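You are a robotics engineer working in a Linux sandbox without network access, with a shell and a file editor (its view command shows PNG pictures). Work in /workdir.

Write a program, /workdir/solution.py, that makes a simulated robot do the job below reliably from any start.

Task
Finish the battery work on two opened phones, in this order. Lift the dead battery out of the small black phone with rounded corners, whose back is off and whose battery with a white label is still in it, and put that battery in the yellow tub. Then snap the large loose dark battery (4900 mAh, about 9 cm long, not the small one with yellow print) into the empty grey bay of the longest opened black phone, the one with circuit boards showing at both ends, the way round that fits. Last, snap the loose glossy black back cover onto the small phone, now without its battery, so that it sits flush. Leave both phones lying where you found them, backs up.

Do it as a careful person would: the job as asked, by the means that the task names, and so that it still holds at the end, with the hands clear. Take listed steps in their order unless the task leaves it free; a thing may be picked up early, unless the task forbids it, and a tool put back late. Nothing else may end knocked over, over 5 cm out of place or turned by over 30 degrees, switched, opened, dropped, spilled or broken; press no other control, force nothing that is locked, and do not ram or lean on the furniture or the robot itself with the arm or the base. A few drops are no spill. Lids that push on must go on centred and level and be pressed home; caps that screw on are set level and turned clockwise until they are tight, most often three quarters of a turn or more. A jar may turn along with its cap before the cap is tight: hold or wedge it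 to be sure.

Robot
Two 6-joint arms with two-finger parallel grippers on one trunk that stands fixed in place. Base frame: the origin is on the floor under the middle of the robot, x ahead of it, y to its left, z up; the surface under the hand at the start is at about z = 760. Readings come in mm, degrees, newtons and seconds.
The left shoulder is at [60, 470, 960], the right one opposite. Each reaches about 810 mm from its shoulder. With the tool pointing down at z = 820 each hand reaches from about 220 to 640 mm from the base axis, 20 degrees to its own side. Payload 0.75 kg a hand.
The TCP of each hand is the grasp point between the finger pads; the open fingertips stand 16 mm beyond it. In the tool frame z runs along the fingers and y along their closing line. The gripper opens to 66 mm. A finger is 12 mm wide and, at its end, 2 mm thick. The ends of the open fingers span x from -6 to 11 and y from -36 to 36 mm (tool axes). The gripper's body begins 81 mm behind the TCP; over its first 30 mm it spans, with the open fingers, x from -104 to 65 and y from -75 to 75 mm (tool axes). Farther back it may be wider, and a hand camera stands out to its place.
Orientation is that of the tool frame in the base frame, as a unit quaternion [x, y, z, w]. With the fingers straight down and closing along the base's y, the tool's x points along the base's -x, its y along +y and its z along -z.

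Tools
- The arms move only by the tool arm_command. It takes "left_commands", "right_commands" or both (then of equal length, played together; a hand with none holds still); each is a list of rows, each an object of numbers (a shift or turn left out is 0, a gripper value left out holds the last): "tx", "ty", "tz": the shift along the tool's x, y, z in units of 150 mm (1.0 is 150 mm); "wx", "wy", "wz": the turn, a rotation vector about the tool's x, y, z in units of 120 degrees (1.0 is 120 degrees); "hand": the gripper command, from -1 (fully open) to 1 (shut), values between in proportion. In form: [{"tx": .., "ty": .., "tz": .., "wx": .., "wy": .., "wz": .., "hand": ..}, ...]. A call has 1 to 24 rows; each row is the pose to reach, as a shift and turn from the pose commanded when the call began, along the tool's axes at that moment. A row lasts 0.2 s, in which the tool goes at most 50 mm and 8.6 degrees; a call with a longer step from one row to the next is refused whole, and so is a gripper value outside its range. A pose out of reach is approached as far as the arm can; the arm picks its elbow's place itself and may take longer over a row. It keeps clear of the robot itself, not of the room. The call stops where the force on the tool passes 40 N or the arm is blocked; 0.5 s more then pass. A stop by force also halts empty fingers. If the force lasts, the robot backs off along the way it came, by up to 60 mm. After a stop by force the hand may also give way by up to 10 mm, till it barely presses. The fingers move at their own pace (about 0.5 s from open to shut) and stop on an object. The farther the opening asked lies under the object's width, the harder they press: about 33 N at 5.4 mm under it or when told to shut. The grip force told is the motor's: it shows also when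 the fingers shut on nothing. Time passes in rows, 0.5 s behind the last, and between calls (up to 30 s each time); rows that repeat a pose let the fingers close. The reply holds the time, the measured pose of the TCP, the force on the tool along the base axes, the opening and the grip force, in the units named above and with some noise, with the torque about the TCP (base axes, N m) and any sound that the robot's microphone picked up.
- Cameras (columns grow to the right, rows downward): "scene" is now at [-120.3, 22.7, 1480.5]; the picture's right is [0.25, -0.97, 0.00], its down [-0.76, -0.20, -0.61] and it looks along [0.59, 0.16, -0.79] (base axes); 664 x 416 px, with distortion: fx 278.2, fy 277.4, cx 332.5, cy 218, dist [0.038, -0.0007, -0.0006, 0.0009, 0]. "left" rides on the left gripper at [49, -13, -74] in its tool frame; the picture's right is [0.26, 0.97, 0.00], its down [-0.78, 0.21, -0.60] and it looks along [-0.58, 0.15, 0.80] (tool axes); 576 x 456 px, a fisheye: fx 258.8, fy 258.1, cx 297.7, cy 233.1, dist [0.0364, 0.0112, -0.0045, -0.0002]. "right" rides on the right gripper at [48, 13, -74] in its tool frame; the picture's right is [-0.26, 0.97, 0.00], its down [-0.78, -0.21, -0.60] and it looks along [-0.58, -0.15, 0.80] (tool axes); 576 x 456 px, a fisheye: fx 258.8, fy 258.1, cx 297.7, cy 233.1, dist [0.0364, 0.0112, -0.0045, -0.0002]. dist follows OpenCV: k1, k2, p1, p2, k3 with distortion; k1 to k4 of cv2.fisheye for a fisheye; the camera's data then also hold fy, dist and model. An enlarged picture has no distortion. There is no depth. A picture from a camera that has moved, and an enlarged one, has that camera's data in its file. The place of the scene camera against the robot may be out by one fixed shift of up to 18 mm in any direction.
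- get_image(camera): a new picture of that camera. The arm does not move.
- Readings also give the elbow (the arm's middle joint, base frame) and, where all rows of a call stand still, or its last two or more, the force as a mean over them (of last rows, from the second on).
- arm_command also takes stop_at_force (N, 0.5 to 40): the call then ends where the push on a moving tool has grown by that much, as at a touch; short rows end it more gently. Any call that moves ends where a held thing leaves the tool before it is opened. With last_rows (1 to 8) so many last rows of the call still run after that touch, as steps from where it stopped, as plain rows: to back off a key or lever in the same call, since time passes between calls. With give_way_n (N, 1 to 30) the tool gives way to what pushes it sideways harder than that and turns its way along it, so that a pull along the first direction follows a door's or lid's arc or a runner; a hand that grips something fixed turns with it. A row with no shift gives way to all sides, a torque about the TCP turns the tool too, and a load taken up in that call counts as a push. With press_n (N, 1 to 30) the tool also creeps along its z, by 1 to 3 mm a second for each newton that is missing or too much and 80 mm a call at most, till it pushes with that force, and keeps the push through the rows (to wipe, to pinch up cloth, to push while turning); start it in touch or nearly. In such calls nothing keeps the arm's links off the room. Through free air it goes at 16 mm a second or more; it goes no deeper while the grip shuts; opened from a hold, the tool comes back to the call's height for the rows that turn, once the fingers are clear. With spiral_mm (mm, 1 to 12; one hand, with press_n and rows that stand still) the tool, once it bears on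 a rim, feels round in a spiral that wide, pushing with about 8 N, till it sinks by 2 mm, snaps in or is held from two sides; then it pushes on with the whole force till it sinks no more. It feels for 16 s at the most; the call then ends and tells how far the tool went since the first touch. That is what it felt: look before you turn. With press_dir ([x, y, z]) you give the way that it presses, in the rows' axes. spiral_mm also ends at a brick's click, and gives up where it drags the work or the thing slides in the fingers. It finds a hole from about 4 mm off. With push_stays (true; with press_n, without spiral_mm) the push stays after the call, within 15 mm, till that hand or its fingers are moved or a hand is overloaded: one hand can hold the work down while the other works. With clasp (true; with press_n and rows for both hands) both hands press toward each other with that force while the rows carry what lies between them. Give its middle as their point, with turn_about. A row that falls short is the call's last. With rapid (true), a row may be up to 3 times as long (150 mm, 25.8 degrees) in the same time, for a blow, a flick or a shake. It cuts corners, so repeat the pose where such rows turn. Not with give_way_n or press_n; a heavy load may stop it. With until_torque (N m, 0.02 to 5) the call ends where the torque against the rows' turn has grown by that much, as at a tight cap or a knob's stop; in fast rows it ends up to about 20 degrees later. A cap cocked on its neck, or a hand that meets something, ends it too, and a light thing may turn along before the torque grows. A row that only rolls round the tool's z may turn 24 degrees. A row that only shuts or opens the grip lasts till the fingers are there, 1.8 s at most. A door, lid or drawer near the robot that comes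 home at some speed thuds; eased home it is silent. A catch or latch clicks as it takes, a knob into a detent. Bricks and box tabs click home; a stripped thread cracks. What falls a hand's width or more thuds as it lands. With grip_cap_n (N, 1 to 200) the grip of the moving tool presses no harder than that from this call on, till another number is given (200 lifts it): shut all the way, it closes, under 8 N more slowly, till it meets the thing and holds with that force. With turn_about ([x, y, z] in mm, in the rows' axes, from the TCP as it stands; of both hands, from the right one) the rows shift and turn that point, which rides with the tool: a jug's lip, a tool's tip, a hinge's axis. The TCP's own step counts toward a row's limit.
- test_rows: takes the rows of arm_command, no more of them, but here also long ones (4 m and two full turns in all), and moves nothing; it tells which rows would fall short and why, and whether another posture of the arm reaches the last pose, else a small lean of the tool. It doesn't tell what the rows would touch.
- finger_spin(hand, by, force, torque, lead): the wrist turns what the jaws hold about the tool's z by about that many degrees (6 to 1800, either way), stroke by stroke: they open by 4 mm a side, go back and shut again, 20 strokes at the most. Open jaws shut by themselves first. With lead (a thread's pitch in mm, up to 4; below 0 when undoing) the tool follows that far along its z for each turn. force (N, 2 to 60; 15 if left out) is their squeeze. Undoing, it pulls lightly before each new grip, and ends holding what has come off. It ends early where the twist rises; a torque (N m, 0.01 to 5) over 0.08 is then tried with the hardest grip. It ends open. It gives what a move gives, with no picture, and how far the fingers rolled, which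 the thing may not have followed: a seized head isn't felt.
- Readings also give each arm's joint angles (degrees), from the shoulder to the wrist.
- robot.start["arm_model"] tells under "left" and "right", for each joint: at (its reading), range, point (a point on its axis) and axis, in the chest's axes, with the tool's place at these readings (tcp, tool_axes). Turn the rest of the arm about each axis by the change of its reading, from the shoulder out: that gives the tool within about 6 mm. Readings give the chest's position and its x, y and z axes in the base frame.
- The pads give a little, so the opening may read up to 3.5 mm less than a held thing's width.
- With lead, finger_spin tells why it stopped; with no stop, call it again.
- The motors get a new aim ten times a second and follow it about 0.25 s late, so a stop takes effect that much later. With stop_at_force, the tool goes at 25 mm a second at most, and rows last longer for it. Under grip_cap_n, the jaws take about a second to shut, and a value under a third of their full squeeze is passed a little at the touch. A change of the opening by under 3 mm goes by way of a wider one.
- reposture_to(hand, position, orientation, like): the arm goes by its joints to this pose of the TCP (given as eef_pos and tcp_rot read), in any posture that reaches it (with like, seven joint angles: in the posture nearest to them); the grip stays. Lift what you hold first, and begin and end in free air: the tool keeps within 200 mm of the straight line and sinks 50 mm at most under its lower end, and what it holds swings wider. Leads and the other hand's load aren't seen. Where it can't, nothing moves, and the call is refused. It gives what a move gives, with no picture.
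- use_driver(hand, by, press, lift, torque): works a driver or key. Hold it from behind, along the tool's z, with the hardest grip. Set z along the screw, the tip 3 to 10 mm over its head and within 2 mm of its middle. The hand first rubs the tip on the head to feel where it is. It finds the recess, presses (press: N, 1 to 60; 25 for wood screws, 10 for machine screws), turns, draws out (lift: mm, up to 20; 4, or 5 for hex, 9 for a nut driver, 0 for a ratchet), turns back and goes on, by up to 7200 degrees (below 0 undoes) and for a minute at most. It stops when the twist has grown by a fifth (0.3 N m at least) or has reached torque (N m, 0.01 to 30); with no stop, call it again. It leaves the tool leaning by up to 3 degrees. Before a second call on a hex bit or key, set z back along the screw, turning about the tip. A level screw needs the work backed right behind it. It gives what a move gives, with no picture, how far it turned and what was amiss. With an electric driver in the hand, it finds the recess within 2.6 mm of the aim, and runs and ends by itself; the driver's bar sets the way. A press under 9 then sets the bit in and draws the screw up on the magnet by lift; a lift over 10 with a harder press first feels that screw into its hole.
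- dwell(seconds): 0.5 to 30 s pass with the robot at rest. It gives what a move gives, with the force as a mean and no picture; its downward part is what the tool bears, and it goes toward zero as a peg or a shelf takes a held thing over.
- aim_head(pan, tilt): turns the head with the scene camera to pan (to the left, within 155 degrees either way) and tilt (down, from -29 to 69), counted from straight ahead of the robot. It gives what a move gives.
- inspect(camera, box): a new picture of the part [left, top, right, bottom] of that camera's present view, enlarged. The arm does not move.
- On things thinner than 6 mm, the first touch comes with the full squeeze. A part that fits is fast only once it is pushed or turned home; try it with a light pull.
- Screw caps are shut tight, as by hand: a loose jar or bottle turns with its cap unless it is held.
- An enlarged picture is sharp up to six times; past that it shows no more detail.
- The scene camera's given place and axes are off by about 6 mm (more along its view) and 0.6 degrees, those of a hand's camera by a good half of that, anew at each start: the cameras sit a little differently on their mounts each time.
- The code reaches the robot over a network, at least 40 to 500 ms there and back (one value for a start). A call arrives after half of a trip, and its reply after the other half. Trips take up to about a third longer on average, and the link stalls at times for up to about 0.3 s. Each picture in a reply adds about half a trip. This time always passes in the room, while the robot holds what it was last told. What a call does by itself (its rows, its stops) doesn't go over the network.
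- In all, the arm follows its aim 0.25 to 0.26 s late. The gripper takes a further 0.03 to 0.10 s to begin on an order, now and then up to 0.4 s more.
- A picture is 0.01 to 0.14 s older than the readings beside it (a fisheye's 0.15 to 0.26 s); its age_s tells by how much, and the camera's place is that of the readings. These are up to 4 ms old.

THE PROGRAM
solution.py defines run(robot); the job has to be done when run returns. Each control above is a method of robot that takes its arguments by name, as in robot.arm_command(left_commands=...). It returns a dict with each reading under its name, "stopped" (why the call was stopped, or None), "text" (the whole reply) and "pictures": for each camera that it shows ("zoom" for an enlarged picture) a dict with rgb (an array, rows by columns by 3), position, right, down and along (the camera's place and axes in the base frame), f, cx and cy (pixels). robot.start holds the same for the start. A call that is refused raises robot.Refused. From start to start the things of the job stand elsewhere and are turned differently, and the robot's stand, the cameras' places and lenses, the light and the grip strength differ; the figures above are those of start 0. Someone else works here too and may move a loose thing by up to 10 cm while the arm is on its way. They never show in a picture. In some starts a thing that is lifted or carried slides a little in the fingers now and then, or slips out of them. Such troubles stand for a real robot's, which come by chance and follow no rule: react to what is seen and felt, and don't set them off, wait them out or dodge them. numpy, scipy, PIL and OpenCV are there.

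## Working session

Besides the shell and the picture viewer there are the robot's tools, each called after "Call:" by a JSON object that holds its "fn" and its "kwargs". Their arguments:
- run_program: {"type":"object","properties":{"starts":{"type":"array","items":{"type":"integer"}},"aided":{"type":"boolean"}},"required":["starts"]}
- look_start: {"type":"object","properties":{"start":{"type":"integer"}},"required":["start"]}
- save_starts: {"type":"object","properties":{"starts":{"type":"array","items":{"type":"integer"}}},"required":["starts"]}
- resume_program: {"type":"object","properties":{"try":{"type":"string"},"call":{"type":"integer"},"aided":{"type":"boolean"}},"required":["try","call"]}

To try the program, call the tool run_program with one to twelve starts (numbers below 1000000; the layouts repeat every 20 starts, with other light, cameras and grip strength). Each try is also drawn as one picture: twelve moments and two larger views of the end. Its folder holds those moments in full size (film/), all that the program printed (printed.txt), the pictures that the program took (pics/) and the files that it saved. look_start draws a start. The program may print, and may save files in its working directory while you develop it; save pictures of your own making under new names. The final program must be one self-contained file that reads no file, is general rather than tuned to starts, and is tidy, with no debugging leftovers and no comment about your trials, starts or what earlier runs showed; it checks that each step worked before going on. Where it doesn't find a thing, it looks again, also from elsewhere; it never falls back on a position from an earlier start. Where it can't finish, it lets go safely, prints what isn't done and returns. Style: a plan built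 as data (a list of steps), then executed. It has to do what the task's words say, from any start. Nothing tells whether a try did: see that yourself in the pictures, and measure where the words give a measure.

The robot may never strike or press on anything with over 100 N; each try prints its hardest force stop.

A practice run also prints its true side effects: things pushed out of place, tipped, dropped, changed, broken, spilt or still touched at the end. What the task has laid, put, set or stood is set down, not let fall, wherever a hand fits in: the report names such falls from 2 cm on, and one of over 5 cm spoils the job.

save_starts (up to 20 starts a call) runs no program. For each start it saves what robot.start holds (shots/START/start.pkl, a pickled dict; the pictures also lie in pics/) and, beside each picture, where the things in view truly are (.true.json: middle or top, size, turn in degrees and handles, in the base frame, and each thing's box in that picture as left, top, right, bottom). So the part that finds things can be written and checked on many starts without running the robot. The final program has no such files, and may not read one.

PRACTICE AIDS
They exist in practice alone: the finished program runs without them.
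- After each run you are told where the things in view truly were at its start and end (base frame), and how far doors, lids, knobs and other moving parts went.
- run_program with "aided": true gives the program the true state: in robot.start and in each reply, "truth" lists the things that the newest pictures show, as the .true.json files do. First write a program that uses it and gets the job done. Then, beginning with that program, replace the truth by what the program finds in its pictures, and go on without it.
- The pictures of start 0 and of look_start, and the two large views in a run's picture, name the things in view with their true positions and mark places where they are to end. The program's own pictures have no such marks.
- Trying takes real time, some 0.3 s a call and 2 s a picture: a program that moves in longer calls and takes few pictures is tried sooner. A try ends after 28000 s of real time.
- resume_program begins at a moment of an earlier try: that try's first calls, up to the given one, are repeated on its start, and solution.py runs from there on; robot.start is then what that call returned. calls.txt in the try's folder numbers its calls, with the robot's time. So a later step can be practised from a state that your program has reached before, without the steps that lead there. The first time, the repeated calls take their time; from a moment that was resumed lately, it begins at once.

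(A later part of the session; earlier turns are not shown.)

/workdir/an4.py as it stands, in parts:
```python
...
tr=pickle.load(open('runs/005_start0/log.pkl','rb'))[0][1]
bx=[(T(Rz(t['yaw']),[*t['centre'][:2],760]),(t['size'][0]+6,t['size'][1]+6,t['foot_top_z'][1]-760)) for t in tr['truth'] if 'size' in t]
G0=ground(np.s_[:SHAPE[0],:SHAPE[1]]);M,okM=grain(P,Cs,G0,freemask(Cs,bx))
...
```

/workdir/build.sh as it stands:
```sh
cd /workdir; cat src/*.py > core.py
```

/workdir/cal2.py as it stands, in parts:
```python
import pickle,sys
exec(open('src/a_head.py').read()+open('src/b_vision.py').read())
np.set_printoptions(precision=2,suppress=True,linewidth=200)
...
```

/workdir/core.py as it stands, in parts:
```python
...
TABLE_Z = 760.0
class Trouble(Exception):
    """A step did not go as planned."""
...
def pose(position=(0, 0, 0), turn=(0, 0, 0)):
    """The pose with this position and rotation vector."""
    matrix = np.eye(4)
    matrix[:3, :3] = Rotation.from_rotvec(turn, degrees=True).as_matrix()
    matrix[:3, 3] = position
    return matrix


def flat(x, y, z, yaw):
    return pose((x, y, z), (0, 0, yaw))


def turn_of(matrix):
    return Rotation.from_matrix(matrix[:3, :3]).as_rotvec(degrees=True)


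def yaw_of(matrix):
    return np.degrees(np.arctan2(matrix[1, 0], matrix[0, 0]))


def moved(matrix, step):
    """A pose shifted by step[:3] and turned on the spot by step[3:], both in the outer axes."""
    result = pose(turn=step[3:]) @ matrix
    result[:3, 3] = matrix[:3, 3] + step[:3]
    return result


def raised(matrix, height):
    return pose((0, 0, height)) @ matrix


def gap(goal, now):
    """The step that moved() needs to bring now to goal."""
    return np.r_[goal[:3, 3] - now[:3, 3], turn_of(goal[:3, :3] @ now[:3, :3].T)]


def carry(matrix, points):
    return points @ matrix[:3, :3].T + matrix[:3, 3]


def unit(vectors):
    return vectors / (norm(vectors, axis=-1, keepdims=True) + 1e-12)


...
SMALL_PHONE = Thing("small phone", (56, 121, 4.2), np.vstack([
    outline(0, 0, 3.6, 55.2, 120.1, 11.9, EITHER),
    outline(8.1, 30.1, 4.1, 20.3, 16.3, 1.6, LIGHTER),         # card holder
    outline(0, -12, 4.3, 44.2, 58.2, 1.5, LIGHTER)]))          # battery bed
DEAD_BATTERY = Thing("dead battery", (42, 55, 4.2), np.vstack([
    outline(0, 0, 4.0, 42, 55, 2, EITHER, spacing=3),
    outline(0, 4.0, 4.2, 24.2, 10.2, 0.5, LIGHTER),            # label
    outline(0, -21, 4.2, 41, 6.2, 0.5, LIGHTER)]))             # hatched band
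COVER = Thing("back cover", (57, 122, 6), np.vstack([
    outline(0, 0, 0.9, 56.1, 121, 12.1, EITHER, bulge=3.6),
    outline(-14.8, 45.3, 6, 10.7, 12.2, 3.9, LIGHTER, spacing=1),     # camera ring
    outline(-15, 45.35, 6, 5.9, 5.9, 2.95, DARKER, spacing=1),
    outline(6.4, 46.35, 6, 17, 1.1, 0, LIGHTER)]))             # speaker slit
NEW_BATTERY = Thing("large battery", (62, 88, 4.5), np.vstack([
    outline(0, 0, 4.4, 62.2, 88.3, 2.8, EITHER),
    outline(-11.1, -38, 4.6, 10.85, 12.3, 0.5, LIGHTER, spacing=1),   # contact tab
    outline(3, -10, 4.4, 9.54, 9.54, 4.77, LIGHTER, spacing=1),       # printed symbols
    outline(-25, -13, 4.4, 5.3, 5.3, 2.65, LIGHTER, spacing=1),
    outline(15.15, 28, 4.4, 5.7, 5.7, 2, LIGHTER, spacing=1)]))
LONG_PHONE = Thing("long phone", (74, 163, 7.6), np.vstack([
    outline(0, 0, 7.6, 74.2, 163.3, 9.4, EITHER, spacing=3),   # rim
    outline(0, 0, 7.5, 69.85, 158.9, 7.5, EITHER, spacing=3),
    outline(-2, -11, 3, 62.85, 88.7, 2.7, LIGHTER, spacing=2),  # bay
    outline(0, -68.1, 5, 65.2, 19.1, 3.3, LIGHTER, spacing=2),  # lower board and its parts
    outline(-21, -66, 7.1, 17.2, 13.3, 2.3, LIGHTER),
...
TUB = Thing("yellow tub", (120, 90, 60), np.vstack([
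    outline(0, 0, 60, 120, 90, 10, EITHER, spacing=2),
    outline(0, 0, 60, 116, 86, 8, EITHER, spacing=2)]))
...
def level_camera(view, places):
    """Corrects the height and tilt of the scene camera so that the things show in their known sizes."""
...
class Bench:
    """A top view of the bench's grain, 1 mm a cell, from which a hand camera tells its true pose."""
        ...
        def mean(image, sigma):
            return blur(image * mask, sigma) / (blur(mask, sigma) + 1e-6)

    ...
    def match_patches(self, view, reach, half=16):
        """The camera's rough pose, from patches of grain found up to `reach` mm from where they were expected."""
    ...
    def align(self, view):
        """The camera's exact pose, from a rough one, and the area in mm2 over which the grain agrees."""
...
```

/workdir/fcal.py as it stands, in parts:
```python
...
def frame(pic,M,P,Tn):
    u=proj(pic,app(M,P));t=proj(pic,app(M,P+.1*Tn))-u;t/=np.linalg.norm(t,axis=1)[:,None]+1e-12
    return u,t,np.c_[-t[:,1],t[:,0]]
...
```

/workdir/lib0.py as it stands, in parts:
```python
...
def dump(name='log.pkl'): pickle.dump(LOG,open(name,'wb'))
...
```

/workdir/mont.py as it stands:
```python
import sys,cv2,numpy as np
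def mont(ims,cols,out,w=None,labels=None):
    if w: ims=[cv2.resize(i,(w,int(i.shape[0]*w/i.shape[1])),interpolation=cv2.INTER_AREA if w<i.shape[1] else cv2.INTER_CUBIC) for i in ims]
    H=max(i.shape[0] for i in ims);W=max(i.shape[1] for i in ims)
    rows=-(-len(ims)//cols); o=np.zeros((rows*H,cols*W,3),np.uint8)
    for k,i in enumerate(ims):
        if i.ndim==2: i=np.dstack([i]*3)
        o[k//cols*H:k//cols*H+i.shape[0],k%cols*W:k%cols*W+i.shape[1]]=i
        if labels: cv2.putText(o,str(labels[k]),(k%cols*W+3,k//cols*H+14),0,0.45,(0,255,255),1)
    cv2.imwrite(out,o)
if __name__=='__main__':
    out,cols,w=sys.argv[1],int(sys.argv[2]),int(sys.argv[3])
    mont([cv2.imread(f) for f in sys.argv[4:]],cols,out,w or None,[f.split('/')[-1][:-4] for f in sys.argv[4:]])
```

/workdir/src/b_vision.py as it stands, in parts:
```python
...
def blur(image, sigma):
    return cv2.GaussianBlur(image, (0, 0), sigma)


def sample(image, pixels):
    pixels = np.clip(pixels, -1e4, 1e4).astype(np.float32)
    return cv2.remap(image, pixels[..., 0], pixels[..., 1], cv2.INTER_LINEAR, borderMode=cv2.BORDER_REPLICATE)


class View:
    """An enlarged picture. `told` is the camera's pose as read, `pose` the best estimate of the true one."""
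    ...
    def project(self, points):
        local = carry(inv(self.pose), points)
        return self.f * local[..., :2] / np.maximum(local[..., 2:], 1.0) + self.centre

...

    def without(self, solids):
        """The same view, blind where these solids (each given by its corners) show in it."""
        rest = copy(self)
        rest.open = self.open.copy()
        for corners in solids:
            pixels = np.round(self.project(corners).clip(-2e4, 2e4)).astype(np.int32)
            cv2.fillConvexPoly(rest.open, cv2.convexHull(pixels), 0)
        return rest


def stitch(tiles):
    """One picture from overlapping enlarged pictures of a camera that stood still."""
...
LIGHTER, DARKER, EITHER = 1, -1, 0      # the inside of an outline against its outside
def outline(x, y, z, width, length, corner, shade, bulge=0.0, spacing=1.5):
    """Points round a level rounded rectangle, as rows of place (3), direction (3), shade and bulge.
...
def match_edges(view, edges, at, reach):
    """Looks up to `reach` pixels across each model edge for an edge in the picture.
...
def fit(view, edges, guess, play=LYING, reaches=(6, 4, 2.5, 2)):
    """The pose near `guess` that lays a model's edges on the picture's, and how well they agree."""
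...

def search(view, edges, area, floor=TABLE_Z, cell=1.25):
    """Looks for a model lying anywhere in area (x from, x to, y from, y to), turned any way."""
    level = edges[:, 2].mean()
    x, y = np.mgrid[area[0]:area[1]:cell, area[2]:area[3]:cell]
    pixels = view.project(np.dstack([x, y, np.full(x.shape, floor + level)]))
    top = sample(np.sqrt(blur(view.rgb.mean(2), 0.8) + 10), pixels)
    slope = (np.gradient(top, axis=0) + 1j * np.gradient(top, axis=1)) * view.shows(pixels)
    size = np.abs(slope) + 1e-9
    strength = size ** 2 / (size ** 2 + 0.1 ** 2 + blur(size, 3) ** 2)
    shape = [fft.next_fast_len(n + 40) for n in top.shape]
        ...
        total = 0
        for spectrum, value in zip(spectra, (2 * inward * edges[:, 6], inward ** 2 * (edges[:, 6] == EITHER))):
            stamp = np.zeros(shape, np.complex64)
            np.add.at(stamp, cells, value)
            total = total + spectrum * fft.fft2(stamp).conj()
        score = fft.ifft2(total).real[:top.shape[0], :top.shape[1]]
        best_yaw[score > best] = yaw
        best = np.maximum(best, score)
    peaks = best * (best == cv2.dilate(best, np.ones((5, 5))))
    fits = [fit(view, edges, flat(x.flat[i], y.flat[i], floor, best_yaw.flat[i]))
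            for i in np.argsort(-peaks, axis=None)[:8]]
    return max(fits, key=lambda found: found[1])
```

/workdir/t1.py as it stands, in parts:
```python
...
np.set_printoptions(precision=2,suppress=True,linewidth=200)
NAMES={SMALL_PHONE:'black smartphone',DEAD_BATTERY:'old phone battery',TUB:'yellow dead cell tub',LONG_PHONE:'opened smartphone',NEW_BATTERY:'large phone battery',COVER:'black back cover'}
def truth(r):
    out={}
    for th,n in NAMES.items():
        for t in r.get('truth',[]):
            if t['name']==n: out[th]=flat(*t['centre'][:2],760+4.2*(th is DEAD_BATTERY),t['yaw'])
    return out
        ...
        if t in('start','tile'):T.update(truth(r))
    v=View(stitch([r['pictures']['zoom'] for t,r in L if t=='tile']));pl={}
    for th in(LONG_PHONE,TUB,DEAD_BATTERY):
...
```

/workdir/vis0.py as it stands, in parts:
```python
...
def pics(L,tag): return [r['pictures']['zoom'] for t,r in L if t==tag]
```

View /workdir/v/b.png

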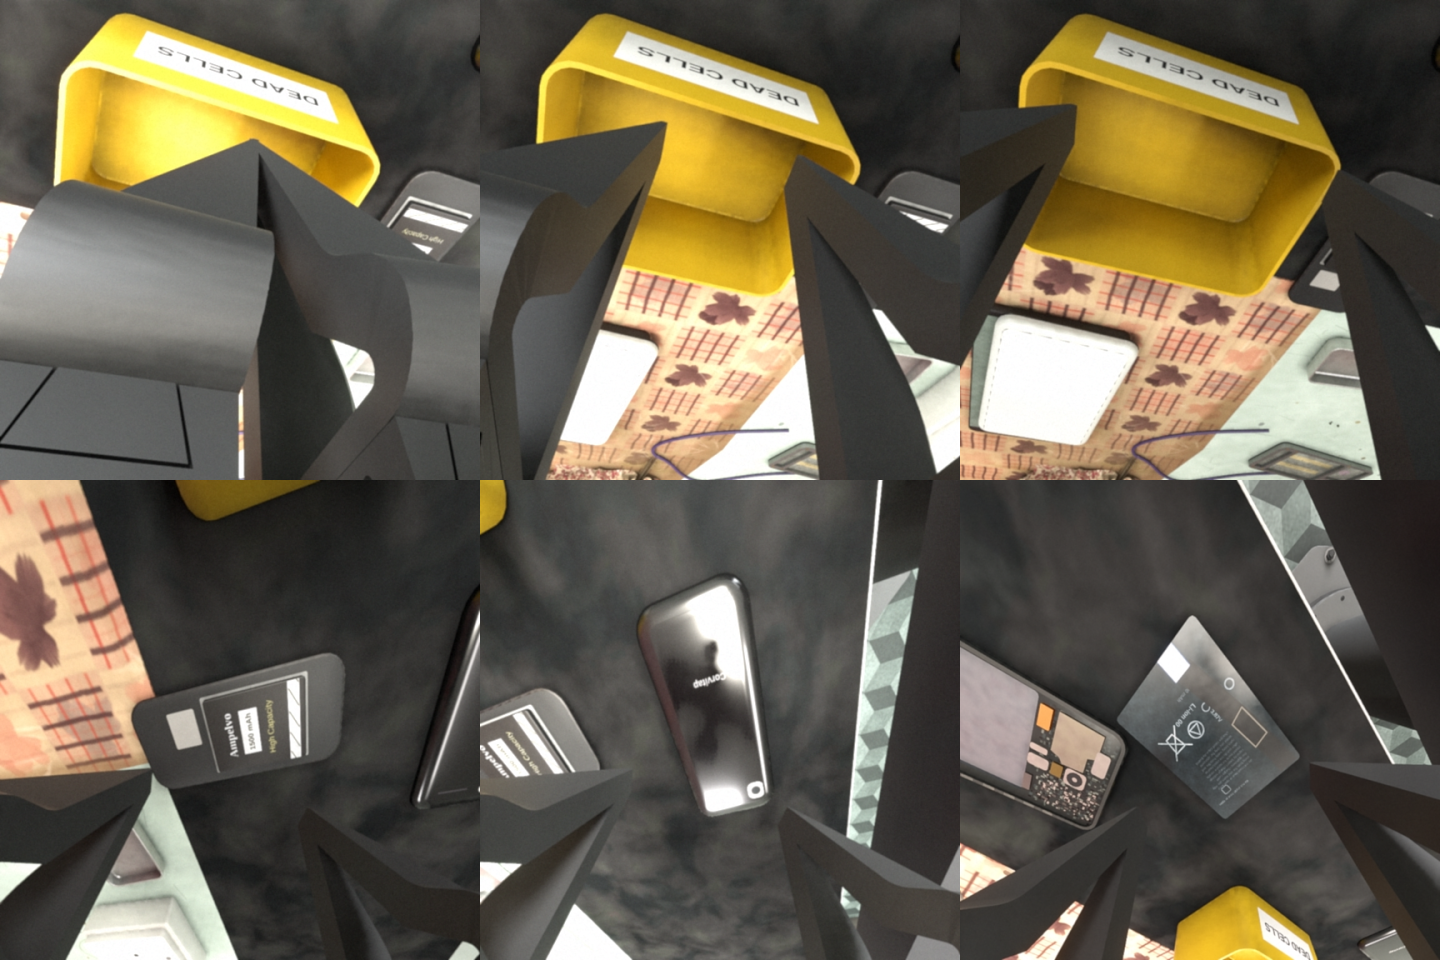

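```bash
cd /workdir && rm -f ba_005_start*.pkl && python3 - <<'E'
s=open('src/b_vision.py').read()
old=s[s.index("    peaks = best * (best"):]
new='''    peaks = np.argsort(-best * (best == cv2.dilate(best, np.ones((5, 5)))), axis=None)[:16]
    guesses = [flat(x.flat[i], y.flat[i], floor, best_yaw.flat[i]) for i in peaks]
    return max((fit(view, edges, view.slid(guess, rise)) for guess in guesses for rise in rises),
               key=lambda found: found[1])


'''
s=s.replace(old,new)
s=s.replace('''def search(view, edges, area, floor=TABLE_Z, cell=1.25):
    """Looks for a model lying anywhere in area (x from, x to, y from, y to), turned any way."""''','''def search(view, edges, area, floor=TABLE_Z, rises=(0,), cell=1.25):
    """Looks for a model lying anywhere in area (x from, x to, y from, y to), at one of `rises` over the floor."""''')
s=s.replace('''    def without(self, solids):''','''    def slid(self, at, rise):
        """A pose slid along the line of sight till it lies higher by `rise`."""
        sight = at[:3, 3] - self.pose[:3, 3]
        return pose(sight * rise / sight[2]) @ at

    def without(self, solids):''')
open('src/b_vision.py','w').write(s)
E
cat > src/e_arm.py <<'E'
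# ---------------------------------------------------------------- the hands

TIP = pose((2.5, 0, 16), (0, 180, 0))     # between the fingertips: x away from the camera, z up the fingers


def finger_edges(opening):
    """The outlines of both fingertips as their camera sees them, in the form that outline() gives."""
    rows = []
    for side in (1, -1):
        corners = (np.array([(-7.7, 7.85, 14), (-5, 1.38, 0), (-5, -0.21, 0), (5, -0.21, 0), (10.44, 1.25, 16)])
                   + (0, opening / 2, 0)) * (1, side, 1)
        for a, b, count in zip(corners, corners[1:], (14, 1, 12, 14)):
            rows += [(*point, *unit(b - a) * side, DARKER, 0) for point in np.linspace(a, b, count + 2)[1:-1]]
    return np.array(rows)


def finger_solids(opening):
    corners = np.array([(-7, -1.5, -1), (7, -1.5, -1), (-7, 3, -1), (-21, 37, 70), (31, 3, 70), (31, 60, 70)])
    return [(corners + (0, opening / 2, 0)) * (1, side, 1) for side in (1, -1)]


def find_fingers(view, opening):
    """How the fingertips, seen against something bright, lie off their place in a view posed in the tip frame."""
    edges = finger_edges(opening)
    shifts = np.mgrid[-13:14, -13:14, -14:15:2].reshape(3, -1).T
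    pixels = view.project(edges[:, :3] + shifts[:, None])
    across = unit(view.project(edges[:, :3] + edges[:, 3:6]) - view.project(edges[:, :3]))[:, ::-1] * (-3, 3)
    image = blur(np.log(view.rgb[..., 0] + 20), 3)
    contrast = (sample(image, pixels + across) - sample(image, pixels - across)).sum(1)
    return fit(view, edges, pose(shifts[contrast.argmax()]), np.array([50, 50, 50, 1, 1, 1]), (12, 8, 5, 3, 3))


class Arm:
    """One soft arm. A joint rests `sag` plus or minus `slack` degrees short of its command; both are learnt as it goes."""
    JOINTS = [0, 1, 3, 4, 5, 6]
    SLACK = np.array([0.2, 1.15, 0.45, 0.12, 0.3, 0.25])

    def __init__(self, robot, side):
        self.robot, self.side = robot, side
        model = robot.start["arm_model"][side]
        self.zero, self.pivots, axes = (np.array(model[key])[self.JOINTS] for key in ("at", "point", "axis"))
        self.axes = unit(axes)
        self.chest = pose(robot.start["chest position"], turn_of(np.array(robot.start["chest axes"]).T))
        self.zero_tip = pose(model["tcp"], turn_of(np.array(model["tool_axes"]).T)) @ TIP
        self.read(robot.start)
        self.command = self.reading
        self.mount = inv(self.reading) @ View(robot.start["pictures"][side]).told
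        self.error = np.zeros(6)                # from the tip as read to the true tip
        self.sag, self.slack = np.zeros(6), self.SLACK.copy()
        self.doubt = np.array([np.diag([0.5, (0.3 * slack) ** 2]) for slack in self.SLACK])

    def read(self, reply):
        side = self.side
        turn = Rotation.from_quat(reply[side + "_tcp_rot"]).as_rotvec(degrees=True)
        self.reading = pose(reply[side + "_eef_pos"], turn) @ TIP
        self.angles = self.solve(self.reading, np.array(reply[side + "_joint angles"])[self.JOINTS])
        self.opening = reply[side + "_gripper_width"]
        self.force = np.array(reply[side + "_contact_force"])

    @property
    def tip(self):
        return moved(self.reading, self.error)

    def forward(self, angles):
        """The tip's pose at these joint angles, and its step for a degree of each joint."""
        link, pivots, axes = self.chest, [], []
        for pivot, axis, angle in zip(self.pivots, self.axes, angles - self.zero):
            pivots.append(carry(link, pivot))
            axes.append(link[:3, :3] @ axis)
            link = link @ pose(pivot, axis * angle)
            link[:3, 3] -= link[:3, :3] @ pivot
        tip = link @ self.zero_tip
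        return tip, np.c_[np.radians(np.cross(axes, tip[:3, 3] - pivots)), axes].T

    def solve(self, reading, angles):
        """The joint angles near `angles` at which the tip reads so."""
        for _ in range(40):
            tip, rates = self.forward(angles)
            step = np.linalg.solve(rates.T @ rates + 1e-4 * np.eye(6), rates.T @ gap(reading, tip))
            angles = angles + step / max(1, np.abs(step).max() / 20)
            if np.abs(step).max() < 0.01:
                return angles
        raise Trouble(f"the {self.side} hand cannot reach {reading[:3, 3].round()}")

    def send(self, aims, **options):
        """Commands these joint angles, a row each, and gives the last reply."""
        poses = [self.command]
        for aim in aims:
            last = poses[-1]
            step = gap(self.forward(aim)[0], last)
            parts = int(max(norm(step[:3]) / 46, norm(step[3:]) / 8.4)) + 1
            poses += [moved(last, step * (n + 1) / parts) for n in range(parts)]
        for first in range(1, len(poses), 24):
            steps = [TIP @ inv(self.command) @ at @ inv(TIP) for at in poses[first:first + 24]]
            rows = [dict(zip(("tx", "ty", "tz", "wx", "wy", "wz"), np.r_[step[:3, 3] / 150, turn_of(step) / 120].tolist()))
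                    for step in steps]
            reply = self.robot.arm_command(**{self.side + "_commands": rows}, **options)
            self.read(reply)
            self.command = poses[first + len(rows) - 1]
            if reply["stopped"]:
                self.command = self.forward(self.angles + self.sag)[0]
                self.doubt[:, 0, 0] += 1
                raise Trouble(f"the {self.side} hand was stopped: {reply['stopped']}")
        return reply

    def move(self, goal, pace=25.0):
        """Takes the true tip straight to `goal`, leading each joint by its slack, and lets the joints rest there."""
        start, step = self.tip, gap(goal, self.tip)
        end = self.solve(moved(goal, -self.error), self.angles)
        end[5] = (end[5] + 180) % 360 - 180
        sweep = np.abs(end - self.angles)
        count = int(max(norm(step[:3]) / pace, np.sqrt(norm(step[:3]) * 10 / pace), (sweep[0] + sweep[5]) / 6)) + 1
        path = [self.angles]
        for share in (1 - np.cos(np.arange(1, count + 1) * np.pi / count)) / 2:
            path.append(self.solve(moved(moved(start, step * share), -self.error), path[-1]))
            path[-1][5] = path[0][5] + (end[5] - path[0][5]) * share
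        ways = np.sign(np.diff(path, axis=0)) * (np.ptp(path, axis=0) > 0.02)
        aims = path[1:] + self.sag + ways * self.slack
        self.send([*aims, aims[-1], aims[-1], aims[-1], end + self.sag])
        self.learn(aims[-1] - self.angles, ways[-1], self.angles - path[0])

    def learn(self, leads, ways, travel):
        """Updates each joint's sag and slack (a Kalman filter) from how far it stayed behind its command."""
        self.doubt += np.diag([0.01 ** 2 + (0.01 * norm(travel[:3])) ** 2, 0.005 ** 2 + (0.002 * norm(travel[:3])) ** 2])
        for n, (lead, way) in enumerate(zip(leads, ways)):
            surprise = lead - self.sag[n] - way * self.slack[n]
            if way * travel[n] > 0.05 or way * surprise > 0:
                spread = self.doubt[n] @ (1, way)
                gain = spread / (spread @ (1, way) + 0.05 ** 2)
                self.sag[n] += gain[0] * surprise
                self.slack[n] = np.clip(self.slack[n] + gain[1] * surprise, 0, 2.5 * self.SLACK[n])
                self.doubt[n] -= np.outer(gain, spread)

    def grip(self, opening, **options):
        row = {"hand": float(np.clip(1 - opening / 33, -1, 1))}
        reply = self.robot.arm_command(**{self.side + "_commands": [row, row]}, **options)
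        self.read(reply)
        return reply


E
cat > src/f_work.py <<'E'
# ---------------------------------------------------------------- the work

AREA = (130, 640, -560, 400)
THINGS = (TUB, DEAD_BATTERY, LONG_PHONE, SMALL_PHONE, NEW_BATTERY, COVER)
HAND_BOX = {"left": [140, 10, 470, 310], "right": [125, 10, 455, 310]}


class Worker:
    def __init__(self, robot):
        self.robot = robot
        self.arms = {side: Arm(robot, side) for side in ("left", "right")}
        self.places, self.bench = {}, None
        self.held = {}

    def park(self, arm):
        arm.move(flat(300, 380 if arm.side == "left" else -380, TABLE_Z + 270, 0))

    def panorama(self, pan=-4, tilt=54):
        self.robot.aim_head(pan=pan, tilt=tilt)
        whole = self.robot.get_image(camera="scene")["pictures"]["scene"]
        size = np.array(whole["rgb"].shape[1::-1]) * whole["f"] / 1500
        tiles = []
        for place in product((-0.85, 0, 0.85), (-0.42, 0.42)):
            middle = (whole["cx"], whole["cy"]) + size * place
            box = np.r_[middle - size / 2, middle + size / 2].round().astype(int).tolist()
            tiles.append(self.robot.inspect(camera="scene", box=box)["pictures"]["zoom"])
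        return View(stitch(tiles))

    def survey(self):
        for arm in self.arms.values():
            self.park(arm)
        view = self.panorama()
        self.places = first_places(view)
        self.bench = Bench(view.without([thing.corners(at, 4) for thing, at in self.places.items()]))

    def look(self, arm, reach=25):
        view = View(self.robot.inspect(camera=arm.side, box=HAND_BOX[arm.side])["pictures"]["zoom"])
        view.pose = arm.mount
        view = view.without(finger_solids(arm.opening))
        clear = view.without([thing.corners(at, 4) for thing, at in self.held.items()])
        clear.pose = arm.tip @ arm.mount
        solids = [thing.corners(at, 4) for thing, at in self.places.items() if thing not in self.held]
        for distance in (reach, 8):
            clear.pose = self.bench.match_patches(clear.without(solids), distance)
        view.pose, view.area = self.bench.align(clear.without(solids))
        if view.area < 1500:
            raise Trouble(f"the {arm.side} camera does not know the bench")
        arm.error = gap(view.pose @ inv(arm.mount), arm.reading)
        return view

    def calibrate(self, arm):
        x, y = self.places[TUB][:2, 3]
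        arm.move(flat(x - 12, y, TABLE_Z + 130, 0))
        arm.grip(46)
        self.look(arm, 65)
        arm.move(flat(x - 12, y, TABLE_Z + 85, 0))
        view = View(self.robot.inspect(camera=arm.side, box=[190, 110, 406, 300])["pictures"]["zoom"])
        view.pose = arm.mount
        at, score = find_fingers(view, arm.opening)
        arm.mount = inv(at) @ arm.mount
        self.look(arm)
        return at, score


def first_places(view):
    rough = [search(view, thing.edges, AREA, rises=(-24, -12, 0, 12, 24)) for thing in THINGS]
    print([(t.name, r[0][:3, 3].round(), round(r[1], 2)) for t, r in zip(THINGS, rough)])
    sure = {thing: at for thing, (at, score) in zip(THINGS, rough) if score > 0.6}
    rise = np.mean([at[2, 3] for at in sure.values()]) - TABLE_Z
    view.pose = raised(view.pose, -rise)
    sure = {thing: view.slid(raised(at, -rise), TABLE_Z + 4.2 * (thing is DEAD_BATTERY) - at[2, 3] + rise) for thing, at in sure.items()}
    return level_camera(view, sure)
E
cat > dev.py <<'E'
"""Development harness: logging proxy, checkpoints, overlays."""
import sys,pickle,os,time
import core
from core import *
np.set_printoptions(precision=2,suppress=True,linewidth=220)
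NAMES={SMALL_PHONE:'black smartphone',DEAD_BATTERY:'old phone battery',TUB:'yellow dead cell tub',LONG_PHONE:'opened smartphone',NEW_BATTERY:'large phone battery',COVER:'black back cover'}
BY={t.name:t for t in NAMES}
class Proxy:
    def __init__(s,robot,n=0):
        s._r=robot;s.start=robot.start;s.Refused=robot.Refused;s.n=n;s.truth={};s.pics=[];s.t=0;s.last=None
    def __getattr__(s,k):
        f=getattr(s._r,k)
        def g(**kw):
            r=f(**kw);s.n+=1;s.t=r.get('time_s',s.t);s.last=r
            for t in r.get('truth') or []:s.truth[t['name']]=t
            if r.get('stopped'):print('   STOP',s.n,r['stopped'],'|',r['text'][:400].replace('\n',' / '))
            for l in r['text'].split('\n'):
                if any(w in l.lower() for w in('sound','click','thud','heard','snap')):print('   SOUND',s.n,l)
            if k=='inspect':s.pics.append((s.n,kw['camera'],r['pictures']['zoom']))
            return r
        return g
    def tr(s,*things):
        for th in things:
            t=s.truth.get(NAMES[th]);print('   TRUE',th.name,t and {k:t[k] for k in t if k in('centre','yaw','tilt','foot_top_z')})
class P(pickle.Pickler):
    def persistent_id(s,o):
        if isinstance(o,Proxy):return 'robot'
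        if isinstance(o,Thing):return o.name
def save(w,name):
    P(open(name+'.pkl','wb')).dump((w,w.robot.n));print('CHECKPOINT',name,'call',w.robot.n)
def load(path,robot=None):
    class U(pickle.Unpickler):
        def persistent_load(s,i):return robot if i=='robot' else BY[i]
    w,n=U(open(path,'rb')).load()
    if robot:robot.n=n
    return w
def six(m):return np.r_[m[:3,3],Rotation.from_matrix(m[:3,:3]@flat(0,0,0,-yaw_of(m))[:3,:3]).as_rotvec(degrees=True)[:2],yaw_of(m)]
def overlay(view,items,name=None):
    im=(255*(view.rgb[:,:,::-1].clip(0,255)/255)**.8).astype(np.uint8).copy()
    cv2.drawContours(im,cv2.findContours(view.open,cv2.RETR_LIST,cv2.CHAIN_APPROX_SIMPLE)[0],-1,(255,120,0),1)
    for edges,at in items:
        p,_,miss,w,seen=match_edges(view,edges,at,3)
        for u,m,ww,s in zip(view.project(p),miss,w,seen):
            if s:cv2.circle(im,tuple(np.round(u*16).astype(int)),14,(0,255,0) if abs(m)<.9 and ww>.5 else(0,0,255),-1,cv2.LINE_AA,4)
    if name:cv2.imwrite(name,im)
    return im
def begin(robot):
    sys.stdout=open('out.txt','w',1);os.makedirs('ov',exist_ok=True)
    return Proxy(robot)
_move=Arm.move
def move(s,goal,*a,**k):
    r=_move(s,goal,*a,**k);print(f'  {s.robot.n} t{s.robot.t} move',s.side,six(goal),'miss',gap(s.tip,goal),'F',s.force,'w',s.opening);return r
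Arm.move=move
_look=Worker.look
def look(s,arm,*a,**k):
    e=arm.error.copy();t=time.process_time();v=_look(s,arm,*a,**k)
    print(f'  {s.robot.n} look',arm.side,'tip',six(arm.tip),'derr',arm.error-e,'area',v.area,'cpu %.1f'%(time.process_time()-t));return v
Worker.look=look
E
sh build.sh; cat > solution.py <<'E'
import sys; sys.path.insert(0,'/workdir')
from dev import *
def run(robot):
    robot=begin(robot)
    try:
        w=Worker(robot);w.survey()
        for th,at in w.places.items():print(th.name,six(at));robot.tr(th)
        for side in('right','left'):
            arm=w.arms[side];at,sc=w.calibrate(arm);print('cal',six(at),sc,arm.error,arm.sag,arm.slack)
            if side=='right':w.park(arm)
        save(w,'cal')
    finally: pickle.dump((robot.pics,robot.truth),open('pics.pkl','wb'))
E
cat > t2.py <<'E'
from t1 import *
for s in(7,0):
    L=pickle.load(open(f'runs/005_start{s}/log.pkl','rb'))
    v=View(stitch([r['pictures']['zoom'] for t,r in L if t=='tile']));t=time.time();first_places(v);print(gap(v.pose,v.told),time.time()-t)
    class R:start=pickle.load(open(f'shots/{s}/start.pkl','rb'))
    k=0
    for t,r in L:
        if t=='hand':last=r
        if t=='fing':
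            side='left' if k<3 else 'right';k+=1;w=last[side+'_gripper_width']
            if w>10:
                a=Arm(R,side);v=View(r['pictures']['zoom']);v.pose=a.mount;t=time.time();at,sc=find_fingers(v,w);print(side,w,gap(at,np.eye(4)),sc,time.time()-t)
E
python3 t2.py
```

```text
[('yellow tub', array([372., -41., 772.]), np.float64(0.9)), ('dead battery', array([404.,  99., 772.]), np.float64(0.98)), ('long phone', array([ 352., -304.,  772.]), np.float64(0.83)), ('small phone', array([412.,  98., 772.]), np.float64(0.9)), ('large battery', array([ 263., -201.,  772.]), np.float64(1.0)), ('back cover', array([272., 117., 772.]), np.float64(0.88))]
[ 0.    0.   -8.15  0.03  0.33  0.  ] 8.69516634941101
left 33.0 [-1.2   1.59 -2.5  -0.12 -0.05  0.02] 0.9597570996082028 0.09171891212463379
left 66.0 [-1.04  1.67 -3.06 -0.09  0.1   0.12] 0.7426837777735914 0.07040143013000488
right 33.0 [-5.55  4.67  5.43 -0.3  -0.23  0.29] 0.9987476933936704 0.060144901275634766
right 66.0 [-4.82  4.51  5.07  0.09  0.33  1.43] 0.5995225436714264 0.06803750991821289
[('yellow tub', array([424.,  25., 772.]), np.float64(0.82)), ('dead battery', array([446., 164., 784.]), np.float64(0.95)), ('long phone', array([ 466., -175.,  772.]), np.float64(0.86)), ('small phone', array([464., 167., 772.]), np.float64(0.73)), ('large battery', array([ 314., -136.,  772.]), np.float64(1.0)), ('back cover', array([476., 171., 760.]), np.float64(0.63))]
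[  0.     0.   -16.09  -0.41  -0.06   0.  ] 8.577785968780518
left 33.1 [-2.37 -4.63  6.14 -0.37  0.01  0.19] 0.9854672921216628 0.056989431381225586
left 65.9 [-2.41 -4.7   6.22 -0.1  -0.1   0.41] 0.7333945795517938 0.06944417953491211
right 33.1 [0.76 0.23 2.52 0.06 0.14 0.12] 0.999781571112613 0.053527116775512695
right 65.9 [0.71 0.26 2.58 0.04 0.26 0.05] 0.7579735146032003 0.05446338653564453
```

```bash
cd /workdir && python3 - <<'E'
s=open('src/f_work.py').read()
old=s[s.index("def first_places"):]
new='''def first_places(view):
    rough = {thing: search(view, thing.edges, AREA, rises=(-24, -12, 0, 12, 24)) for thing in THINGS[:-1]}
    print([(t.name, round(r[1], 2).item()) for t, r in rough.items()])
    sure = {thing: at for thing, (at, score) in rough.items() if score > 0.6}
    rise = np.mean([at[2, 3] for at in sure.values()]) - TABLE_Z
    view.pose = raised(view.pose, -rise)
    sure = {thing: view.slid(raised(at, -rise), TABLE_Z + 4.2 * (thing is DEAD_BATTERY) - at[2, 3] + rise) for thing, at in sure.items()}
    places = level_camera(view, sure)
    places[COVER], score = search(view.without([t.corners(at) for t, at in places.items()]), COVER.edges, AREA)
    print(score, gap(view.pose, view.told))
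    return places
'''
open('src/f_work.py','w').write(s.replace(old,new))
E
sh build.sh
```

```text
(no output)
```

Call:
{"fn": "run_program", "kwargs": {"starts": [0], "aided": true}}

```text
start 0: the program crashed; ended at 11 s after 10 calls; force stops 0; side effects: none; picture: runs/009_start0/film.png
truly, at the start (base frame, mm): black smartphone middle [460.0, 150.0, 762.0], turned -90.0 degrees; old phone battery middle [448.0, 150.0, 766.0], turned -90.0 degrees; yellow dead cell tub middle [420.0, 10.0, 790.0], turned -90.0 degrees; opened smartphone middle [461.0, -190.0, 764.0], turned -157.0 degrees; large phone battery middle [310.0, -150.0, 762.0], turned 0.0 degrees; black back cover middle [320.0, 170.0, 763.0], turned 0.0 degrees; white phone frame middle [627.0, -219.0, 764.0], turned -63.0 degrees; steel screw tray middle [575.0, 220.0, 766.0], turned -86.0 degrees; white tablet middle [689.0, -24.0, 773.0], turned -95.0 degrees; black tablet middle [702.0, -34.0, 764.0], turned -93.0 degrees
truly, at the end (base frame, mm): black smartphone middle [460.0, 150.0, 762.0], turned -90.0 degrees; old phone battery middle [448.0, 150.0, 766.0], turned -90.0 degrees; yellow dead cell tub middle [420.0, 10.0, 790.0], turned -90.0 degrees; opened smartphone middle [461.0, -190.0, 764.0], turned -157.0 degrees; black back cover middle [320.0, 170.0, 763.0], turned 0.0 degrees; large phone battery middle [310.0, -150.0, 762.0], turned 0.0 degrees; red socket switch middle [600.0, 403.0, 798.0], turned to -12.0 degrees (shut -12.0, open 12.0); steel screw tray middle [575.0, 220.0, 766.0], turned -86.0 degrees
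truly, parts that move: red socket switch turns from -12 (shut) to 12 (open) degrees: -12 at the start, -12 to -12 on the way, -12 at the end
Traceback (most recent call last):
  File "solution.py", line 9, in run
    arm=w.arms[side];at,sc=w.calibrate(arm);print('cal',six(at),sc,arm.error,arm.sag,arm.slack)
                           ~~~~~~~~~~~^^^^^
  File "/workdir/core.py", line 597, in calibrate
    arm.move(flat(x - 12, y, TABLE_Z + 130, 0))
    ~~~~~~~~^^^^^^^^^^^^^^^^^^^^^^^^^^^^^^^^^^^
  File "/workdir/dev.py", line 52, in move
    r=_move(s,goal,*a,**k);print(f'  {s.robot.n} t{s.robot.t} move',s.side,six(goal),'miss',gap(s.tip,goal),'F',s.force,'w',s.opening);return r
  File "/workdir/core.py", line 513, in move
    end = self.solve(moved(goal, -self.error), self.angles)
  File "/workdir/core.py", line 487, in solve
    raise Trouble(f"the {self.side} hand cannot reach {reading[:3, 3].round()}")
core.Trouble: the right hand cannot reach [410.  20. 890.]
```

```bash
cd /workdir && d=$(ls -d runs/* | tail -1); echo $d; cat $d/out.txt; tail -3 $d/calls.txt | cut -c1-200
```

```text
runs/009_start0
  1 t3.5 move left [ 300.  380. 1030.    0.    0.    0.] miss [-0.57 -0.6   0.6  -0.69 -0.11  0.11] F [ 0.3  1.3 -0.7] w 65.9
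  2 t7.4 move right [ 300. -380. 1030.    0.    0.    0.] miss [-2.4  -1.25  1.59  0.92 -0.34  0.23] F [-0.5  0.1  1. ] w 65.9
[('yellow tub', 0.84), ('dead battery', 0.95), ('long phone', 0.87), ('small phone', 0.75), ('large battery', 0.99)]
0.9046856419776131 [  0.     0.   -16.8   -0.42  -0.1    0.  ]
yellow tub [421.74  20.29 760.     0.    -0.    90.42]
   TRUE yellow tub {'centre': [420.0, 10.0, 790.0], 'yaw': -90.0, 'tilt': 0, 'foot_top_z': [760.0, 820.0]}
dead battery [448.76 159.98 764.2   -0.     0.   -89.74]
   TRUE dead battery {'centre': [448.0, 150.0, 766.0], 'yaw': -90.0, 'tilt': 0, 'foot_top_z': [764.0, 768.0]}
long phone [ 464.3  -179.61  760.      0.     -0.   -156.29]
   TRUE long phone {'centre': [461.0, -190.0, 764.0], 'yaw': -157.0, 'tilt': 0, 'foot_top_z': [760.0, 768.0]}
small phone [460.64 160.55 760.     0.    -0.   -89.52]
   TRUE small phone {'centre': [460.0, 150.0, 762.0], 'yaw': -90.0, 'tilt': 0, 'foot_top_z': [760.0, 764.0]}
large battery [ 312.88 -140.6   760.     -0.     -0.      0.45]
   TRUE large battery {'centre': [310.0, -150.0, 762.0], 'yaw': 0.0, 'tilt': 0, 'foot_top_z': [760.0, 764.0]}
back cover [320.14 179.13 760.     0.     0.     0.53]
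   TRUE back cover {'centre': [320.0, 170.0, 763.0], 'yaw': 0.0, 'tilt': 0, 'foot_top_z': [760.0, 766.0]}
8 10.5 s inspect
9 10.8 s inspect
10 11.1 s inspect
```

```bash
cd /workdir && python3 - <<'E'
import json,glob,numpy as np
N=['black smartphone','yellow dead cell tub','black back cover','large phone battery','opened smartphone']
for s in range(20):
    T={}
    for f in glob.glob(f'shots/{s}/pics/*.true.json'):
        j=json.load(open(f));j=j if isinstance(j,list) else j.get('things',j)
        for t in j:T[t['name']]=t
    o=f'{s:2d} '
    for n in N:
        if n in T:
            c=np.array(T[n]['centre'][:2]);o+='(%3d,%4d) L%3d R%3d | '%(*c,np.linalg.norm(c-(60,470)),np.linalg.norm(c-(60,-470)))
        else:o+=' '*21+'| '
    print(o,T.get(N[-1],{}).get('yaw'))
E
```

```text
 0 (460, 150) L512 R737 | (420,  10) L584 R600 | (320, 170) L396 R690 | (310,-150) L668 R406 | (461,-190) L772 R489 |  -157.0
 1 (410, 100) L509 R668 | (370, -40) L596 R530 | (270, 120) L408 R626 | (260,-200) L699 R336 | (387,-238) L779 R400 |  114.0
 2 (410, 150) L474 R711 | (370,  10) L554 R571 | (270, 170) L366 R673 | (260,-150) L651 R377 | (378,-164) L709 R441 |  36.0
 3 (460, 150) L512 R737 | (420,  10) L584 R600 | (320, 170) L396 R690 | (310,-150) L668 R406 | (408,-192) L747 R445 |  168.0
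 4 (410, 150) L474 R711 | (370,  10) L554 R571 | (270, 170) L366 R673 | (260,-150) L651 R377 | (392,-221) L766 R415 |  -51.0
 5 (410,  50) L546 R626 | (370, -90) L640 R490 | (270,  70) L451 R579 | (260,-250) L747 R297 | (398,-337) L874 R363 |  95.0
 6 (460, 150) L512 R737 | (420,  10) L584 R600 | (320, 170) L396 R690 | (310,-150) L668 R406 | (439,-262) L824 R432 |  -124.0
 7 (410, 100) L509 R668 | (370, -40) L596 R530 | (270, 120) L408 R626 | (260,-200) L699 R336 | (348,-303) L824 R332 |  13.0
 8 (410, 100) L509 R668 | (370, -40) L596 R530 | (270, 120) L408 R626 | (260,-200) L699 R336 | (343,-314) L833 R323 |  -67.0
 9 (460, 100) L544 R696 | (420, -40) L624 R560 | (320, 120) L436 R644 | (310,-200) L715 R367 | (430,-311) L864 R402 |  -163.0
10 (460, 150) L512 R737 | (420,  10) L584 R600 | (320, 170) L396 R690 | (310,-150) L668 R406 | (446,-228) L797 R455 |  -16.0
11 (410, 100) L509 R668 | (370, -40) L596 R530 | (270, 120) L408 R626 | (260,-200) L699 R336 | (405,-259) L806 R404 |  -38.0
12 (460, 150) L512 R737 | (420,  10) L584 R600 | (320, 170) L396 R690 | (310,-150) L668 R406 | (418,-202) L761 R447 |  -176.0
13 (410, 100) L509 R668 | (370, -40) L596 R530 | (270, 120) L408 R626 | (260,-200) L699 R336 | (380,-291) L825 R366 |  -75.0
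14 (460, 100) L544 R696 | (420, -40) L624 R560 | (320, 120) L436 R644 | (310,-200) L715 R367 | (445,-202) L774 R469 |  107.0
15 (410, 100) L509 R668 | (370, -40) L596 R530 | (270, 120) L408 R626 | (260,-200) L699 R336 | (391,-267) L807 R388 |  66.0
16 (410, 100) L509 R668 | (370, -40) L596 R530 | (270, 120) L408 R626 | (260,-200) L699 R336 | (412,-230) L783 R426 |  155.0
17 (410, 100) L509 R668 | (370, -40) L596 R530 | (270, 120) L408 R626 | (260,-200) L699 R336 | (374,-206) L745 R410 |  9.0
18 (410, 150) L474 R711 | (370,  10) L554 R571 | (270, 170) L366 R673 | (260,-150) L651 R377 | (406,-186) L741 R447 |  -155.0
19 (460, 100) L544 R696 | (420, -40) L624 R560 | (320, 120) L436 R644 | (310,-200) L715 R367 | (463,-265) L838 R452 |  -176.0
```

```bash
cd /workdir && python3 - <<'E'
s=open('src/e_arm.py').read()
s=s.replace('''    def send(self, aims''','''    def leaning(self, goal, reach=575.0):
        """The pose leant about the tip, toward the shoulder, as far as it takes to keep the wrist within `reach`."""
        shoulder, wrist = carry(self.chest, self.pivots[1]), carry(inv(self.zero_tip), self.pivots[4])
        axis = unit(np.cross(goal[:3, 3] - shoulder, (0, 0, 1)))
        for angle in range(35):
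            leant = moved(goal, np.r_[0, 0, 0, axis * angle])
            if norm(carry(moved(leant, -self.error), wrist) - shoulder) < reach:
                return leant
        raise Trouble(f"the {self.side} hand cannot reach {goal[:3, 3].round()}")

    def send(self, aims''')
open('src/e_arm.py','w').write(s)
s=open('src/f_work.py').read()
old=s[s.index("        x, y = self.places[TUB][:2, 3]"):s.index("        view = View(self.robot.inspect(camera=arm.side, box=[190")]
new='''        tub = self.places[TUB]

        def before_tub(height):
            at = arm.leaning(flat(*tub[:2, 3], TABLE_Z + TUB.size[2], yaw_of(tub) % 180 - 90), 560)
            sight = at[:3, :3] @ arm.mount[:3, 3]
            return pose(sight * height / sight[2]) @ at

        arm.move(before_tub(70))
        arm.grip(40)
        self.look(arm, 65)
        arm.move(before_tub(28))
'''
open('src/f_work.py','w').write(s.replace(old,new))
E
sh build.sh
```

```text
(no output)
```

Call:
{"fn": "run_program", "kwargs": {"starts": [0,5], "aided": true}}

```text
start 0: the program ran to its end; ended at 45 s after 23 calls; force stops 0; side effects: none; picture: runs/010_start0/film.png
truly, at the start (base frame, mm): black smartphone middle [460.0, 150.0, 762.0], turned -90.0 degrees; old phone battery middle [448.0, 150.0, 766.0], turned -90.0 degrees; yellow dead cell tub middle [420.0, 10.0, 790.0], turned -90.0 degrees; opened smartphone middle [461.0, -190.0, 764.0], turned -157.0 degrees; large phone battery middle [310.0, -150.0, 762.0], turned 0.0 degrees; black back cover middle [320.0, 170.0, 763.0], turned 0.0 degrees; white phone frame middle [627.0, -219.0, 764.0], turned -63.0 degrees; steel screw tray middle [575.0, 220.0, 766.0], turned -86.0 degrees; white tablet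 middle [689.0, -24.0, 773.0], turned -95.0 degrees; black tablet middle [702.0, -34.0, 764.0], turned -93.0 degrees
truly, at the end (base frame, mm): black smartphone middle [460.0, 150.0, 762.0], turned -90.0 degrees; old phone battery middle [448.0, 150.0, 766.0], turned -90.0 degrees; yellow dead cell tub middle [376.0, 33.0, 790.0], turned -89.0 degrees; opened smartphone middle [461.0, -190.0, 764.0], turned -157.0 degrees; black back cover middle [320.0, 170.0, 763.0], turned 0.0 degrees; large phone battery middle [310.0, -150.0, 762.0], turned 0.0 degrees; steel screw tray middle [575.0, 220.0, 766.0], turned -86.0 degrees; white tablet middle [689.0, -24.0, 773.0], turned -95.0 degrees; black tablet middle [702.0, -34.0, 764.0], turned -93.0 degrees; white phone frame middle [627.0, -219.0, 764.0], turned -63.0 degrees; main circuit board middle [641.0, -368.0, 761.0], turned -91.0 degrees
truly, parts that move: red socket switch turns from -12 (shut) to 12 (open) degrees: -12 at the start, -12 to -12 on the way, -12 at the end

start 5: the program ran to its end; ended at 41 s after 23 calls; force stops 0; side effects: none; picture: runs/010_start5/film.png
truly, at the start (base frame, mm): black smartphone middle [410.0, 50.0, 762.0], turned -90.0 degrees; old phone battery middle [398.0, 50.0, 766.0], turned -90.0 degrees; yellow dead cell tub middle [370.0, -90.0, 790.0], turned -90.0 degrees; opened smartphone middle [398.0, -337.0, 764.0], turned 95.0 degrees; black back cover middle [270.0, 70.0, 763.0], turned 0.0 degrees; steel screw tray middle [525.0, 120.0, 766.0], turned -86.0 degrees; large phone battery middle [260.0, -250.0, 762.0], turned 0.0 degrees; red socket switch middle [550.0, 303.0, 798.0], turned to -12.0 degrees (shut -12.0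, open 12.0); white tablet middle [639.0, -125.0, 773.0], turned -95.0 degrees; black tablet middle [652.0, -135.0, 764.0], turned -93.0 degrees
truly, at the end (base frame, mm): black smartphone middle [410.0, 50.0, 762.0], turned -90.0 degrees; old phone battery middle [398.0, 50.0, 766.0], turned -90.0 degrees; yellow dead cell tub middle [370.0, -90.0, 790.0], turned -90.0 degrees; opened smartphone middle [398.0, -337.0, 764.0], turned 95.0 degrees; black back cover middle [270.0, 70.0, 763.0], turned 0.0 degrees; large phone battery middle [260.0, -250.0, 762.0], turned 0.0 degrees; steel screw tray middle [525.0, 120.0, 766.0], turned -86.0 degrees; white tablet middle [639.0, -125.0, 773.0], turned -95.0 degrees; black tablet middle [652.0, -135.0, 764.0], turned -93.0 degrees; white phone frame middle [577.0, -320.0, 764.0], turned -63.0 degrees; main circuit board middle [590.0, -469.0, 761.0], turned -91.0 degrees; red socket switch middle [550.0, 303.0, 798.0], turned to -12.0 degrees (shut -12.0, open 12.0)
truly, parts that move: red socket switch turns from -12 (shut) to 12 (open) degrees: -12 at the start, -12 to -12 on the way, -12 at the end
```

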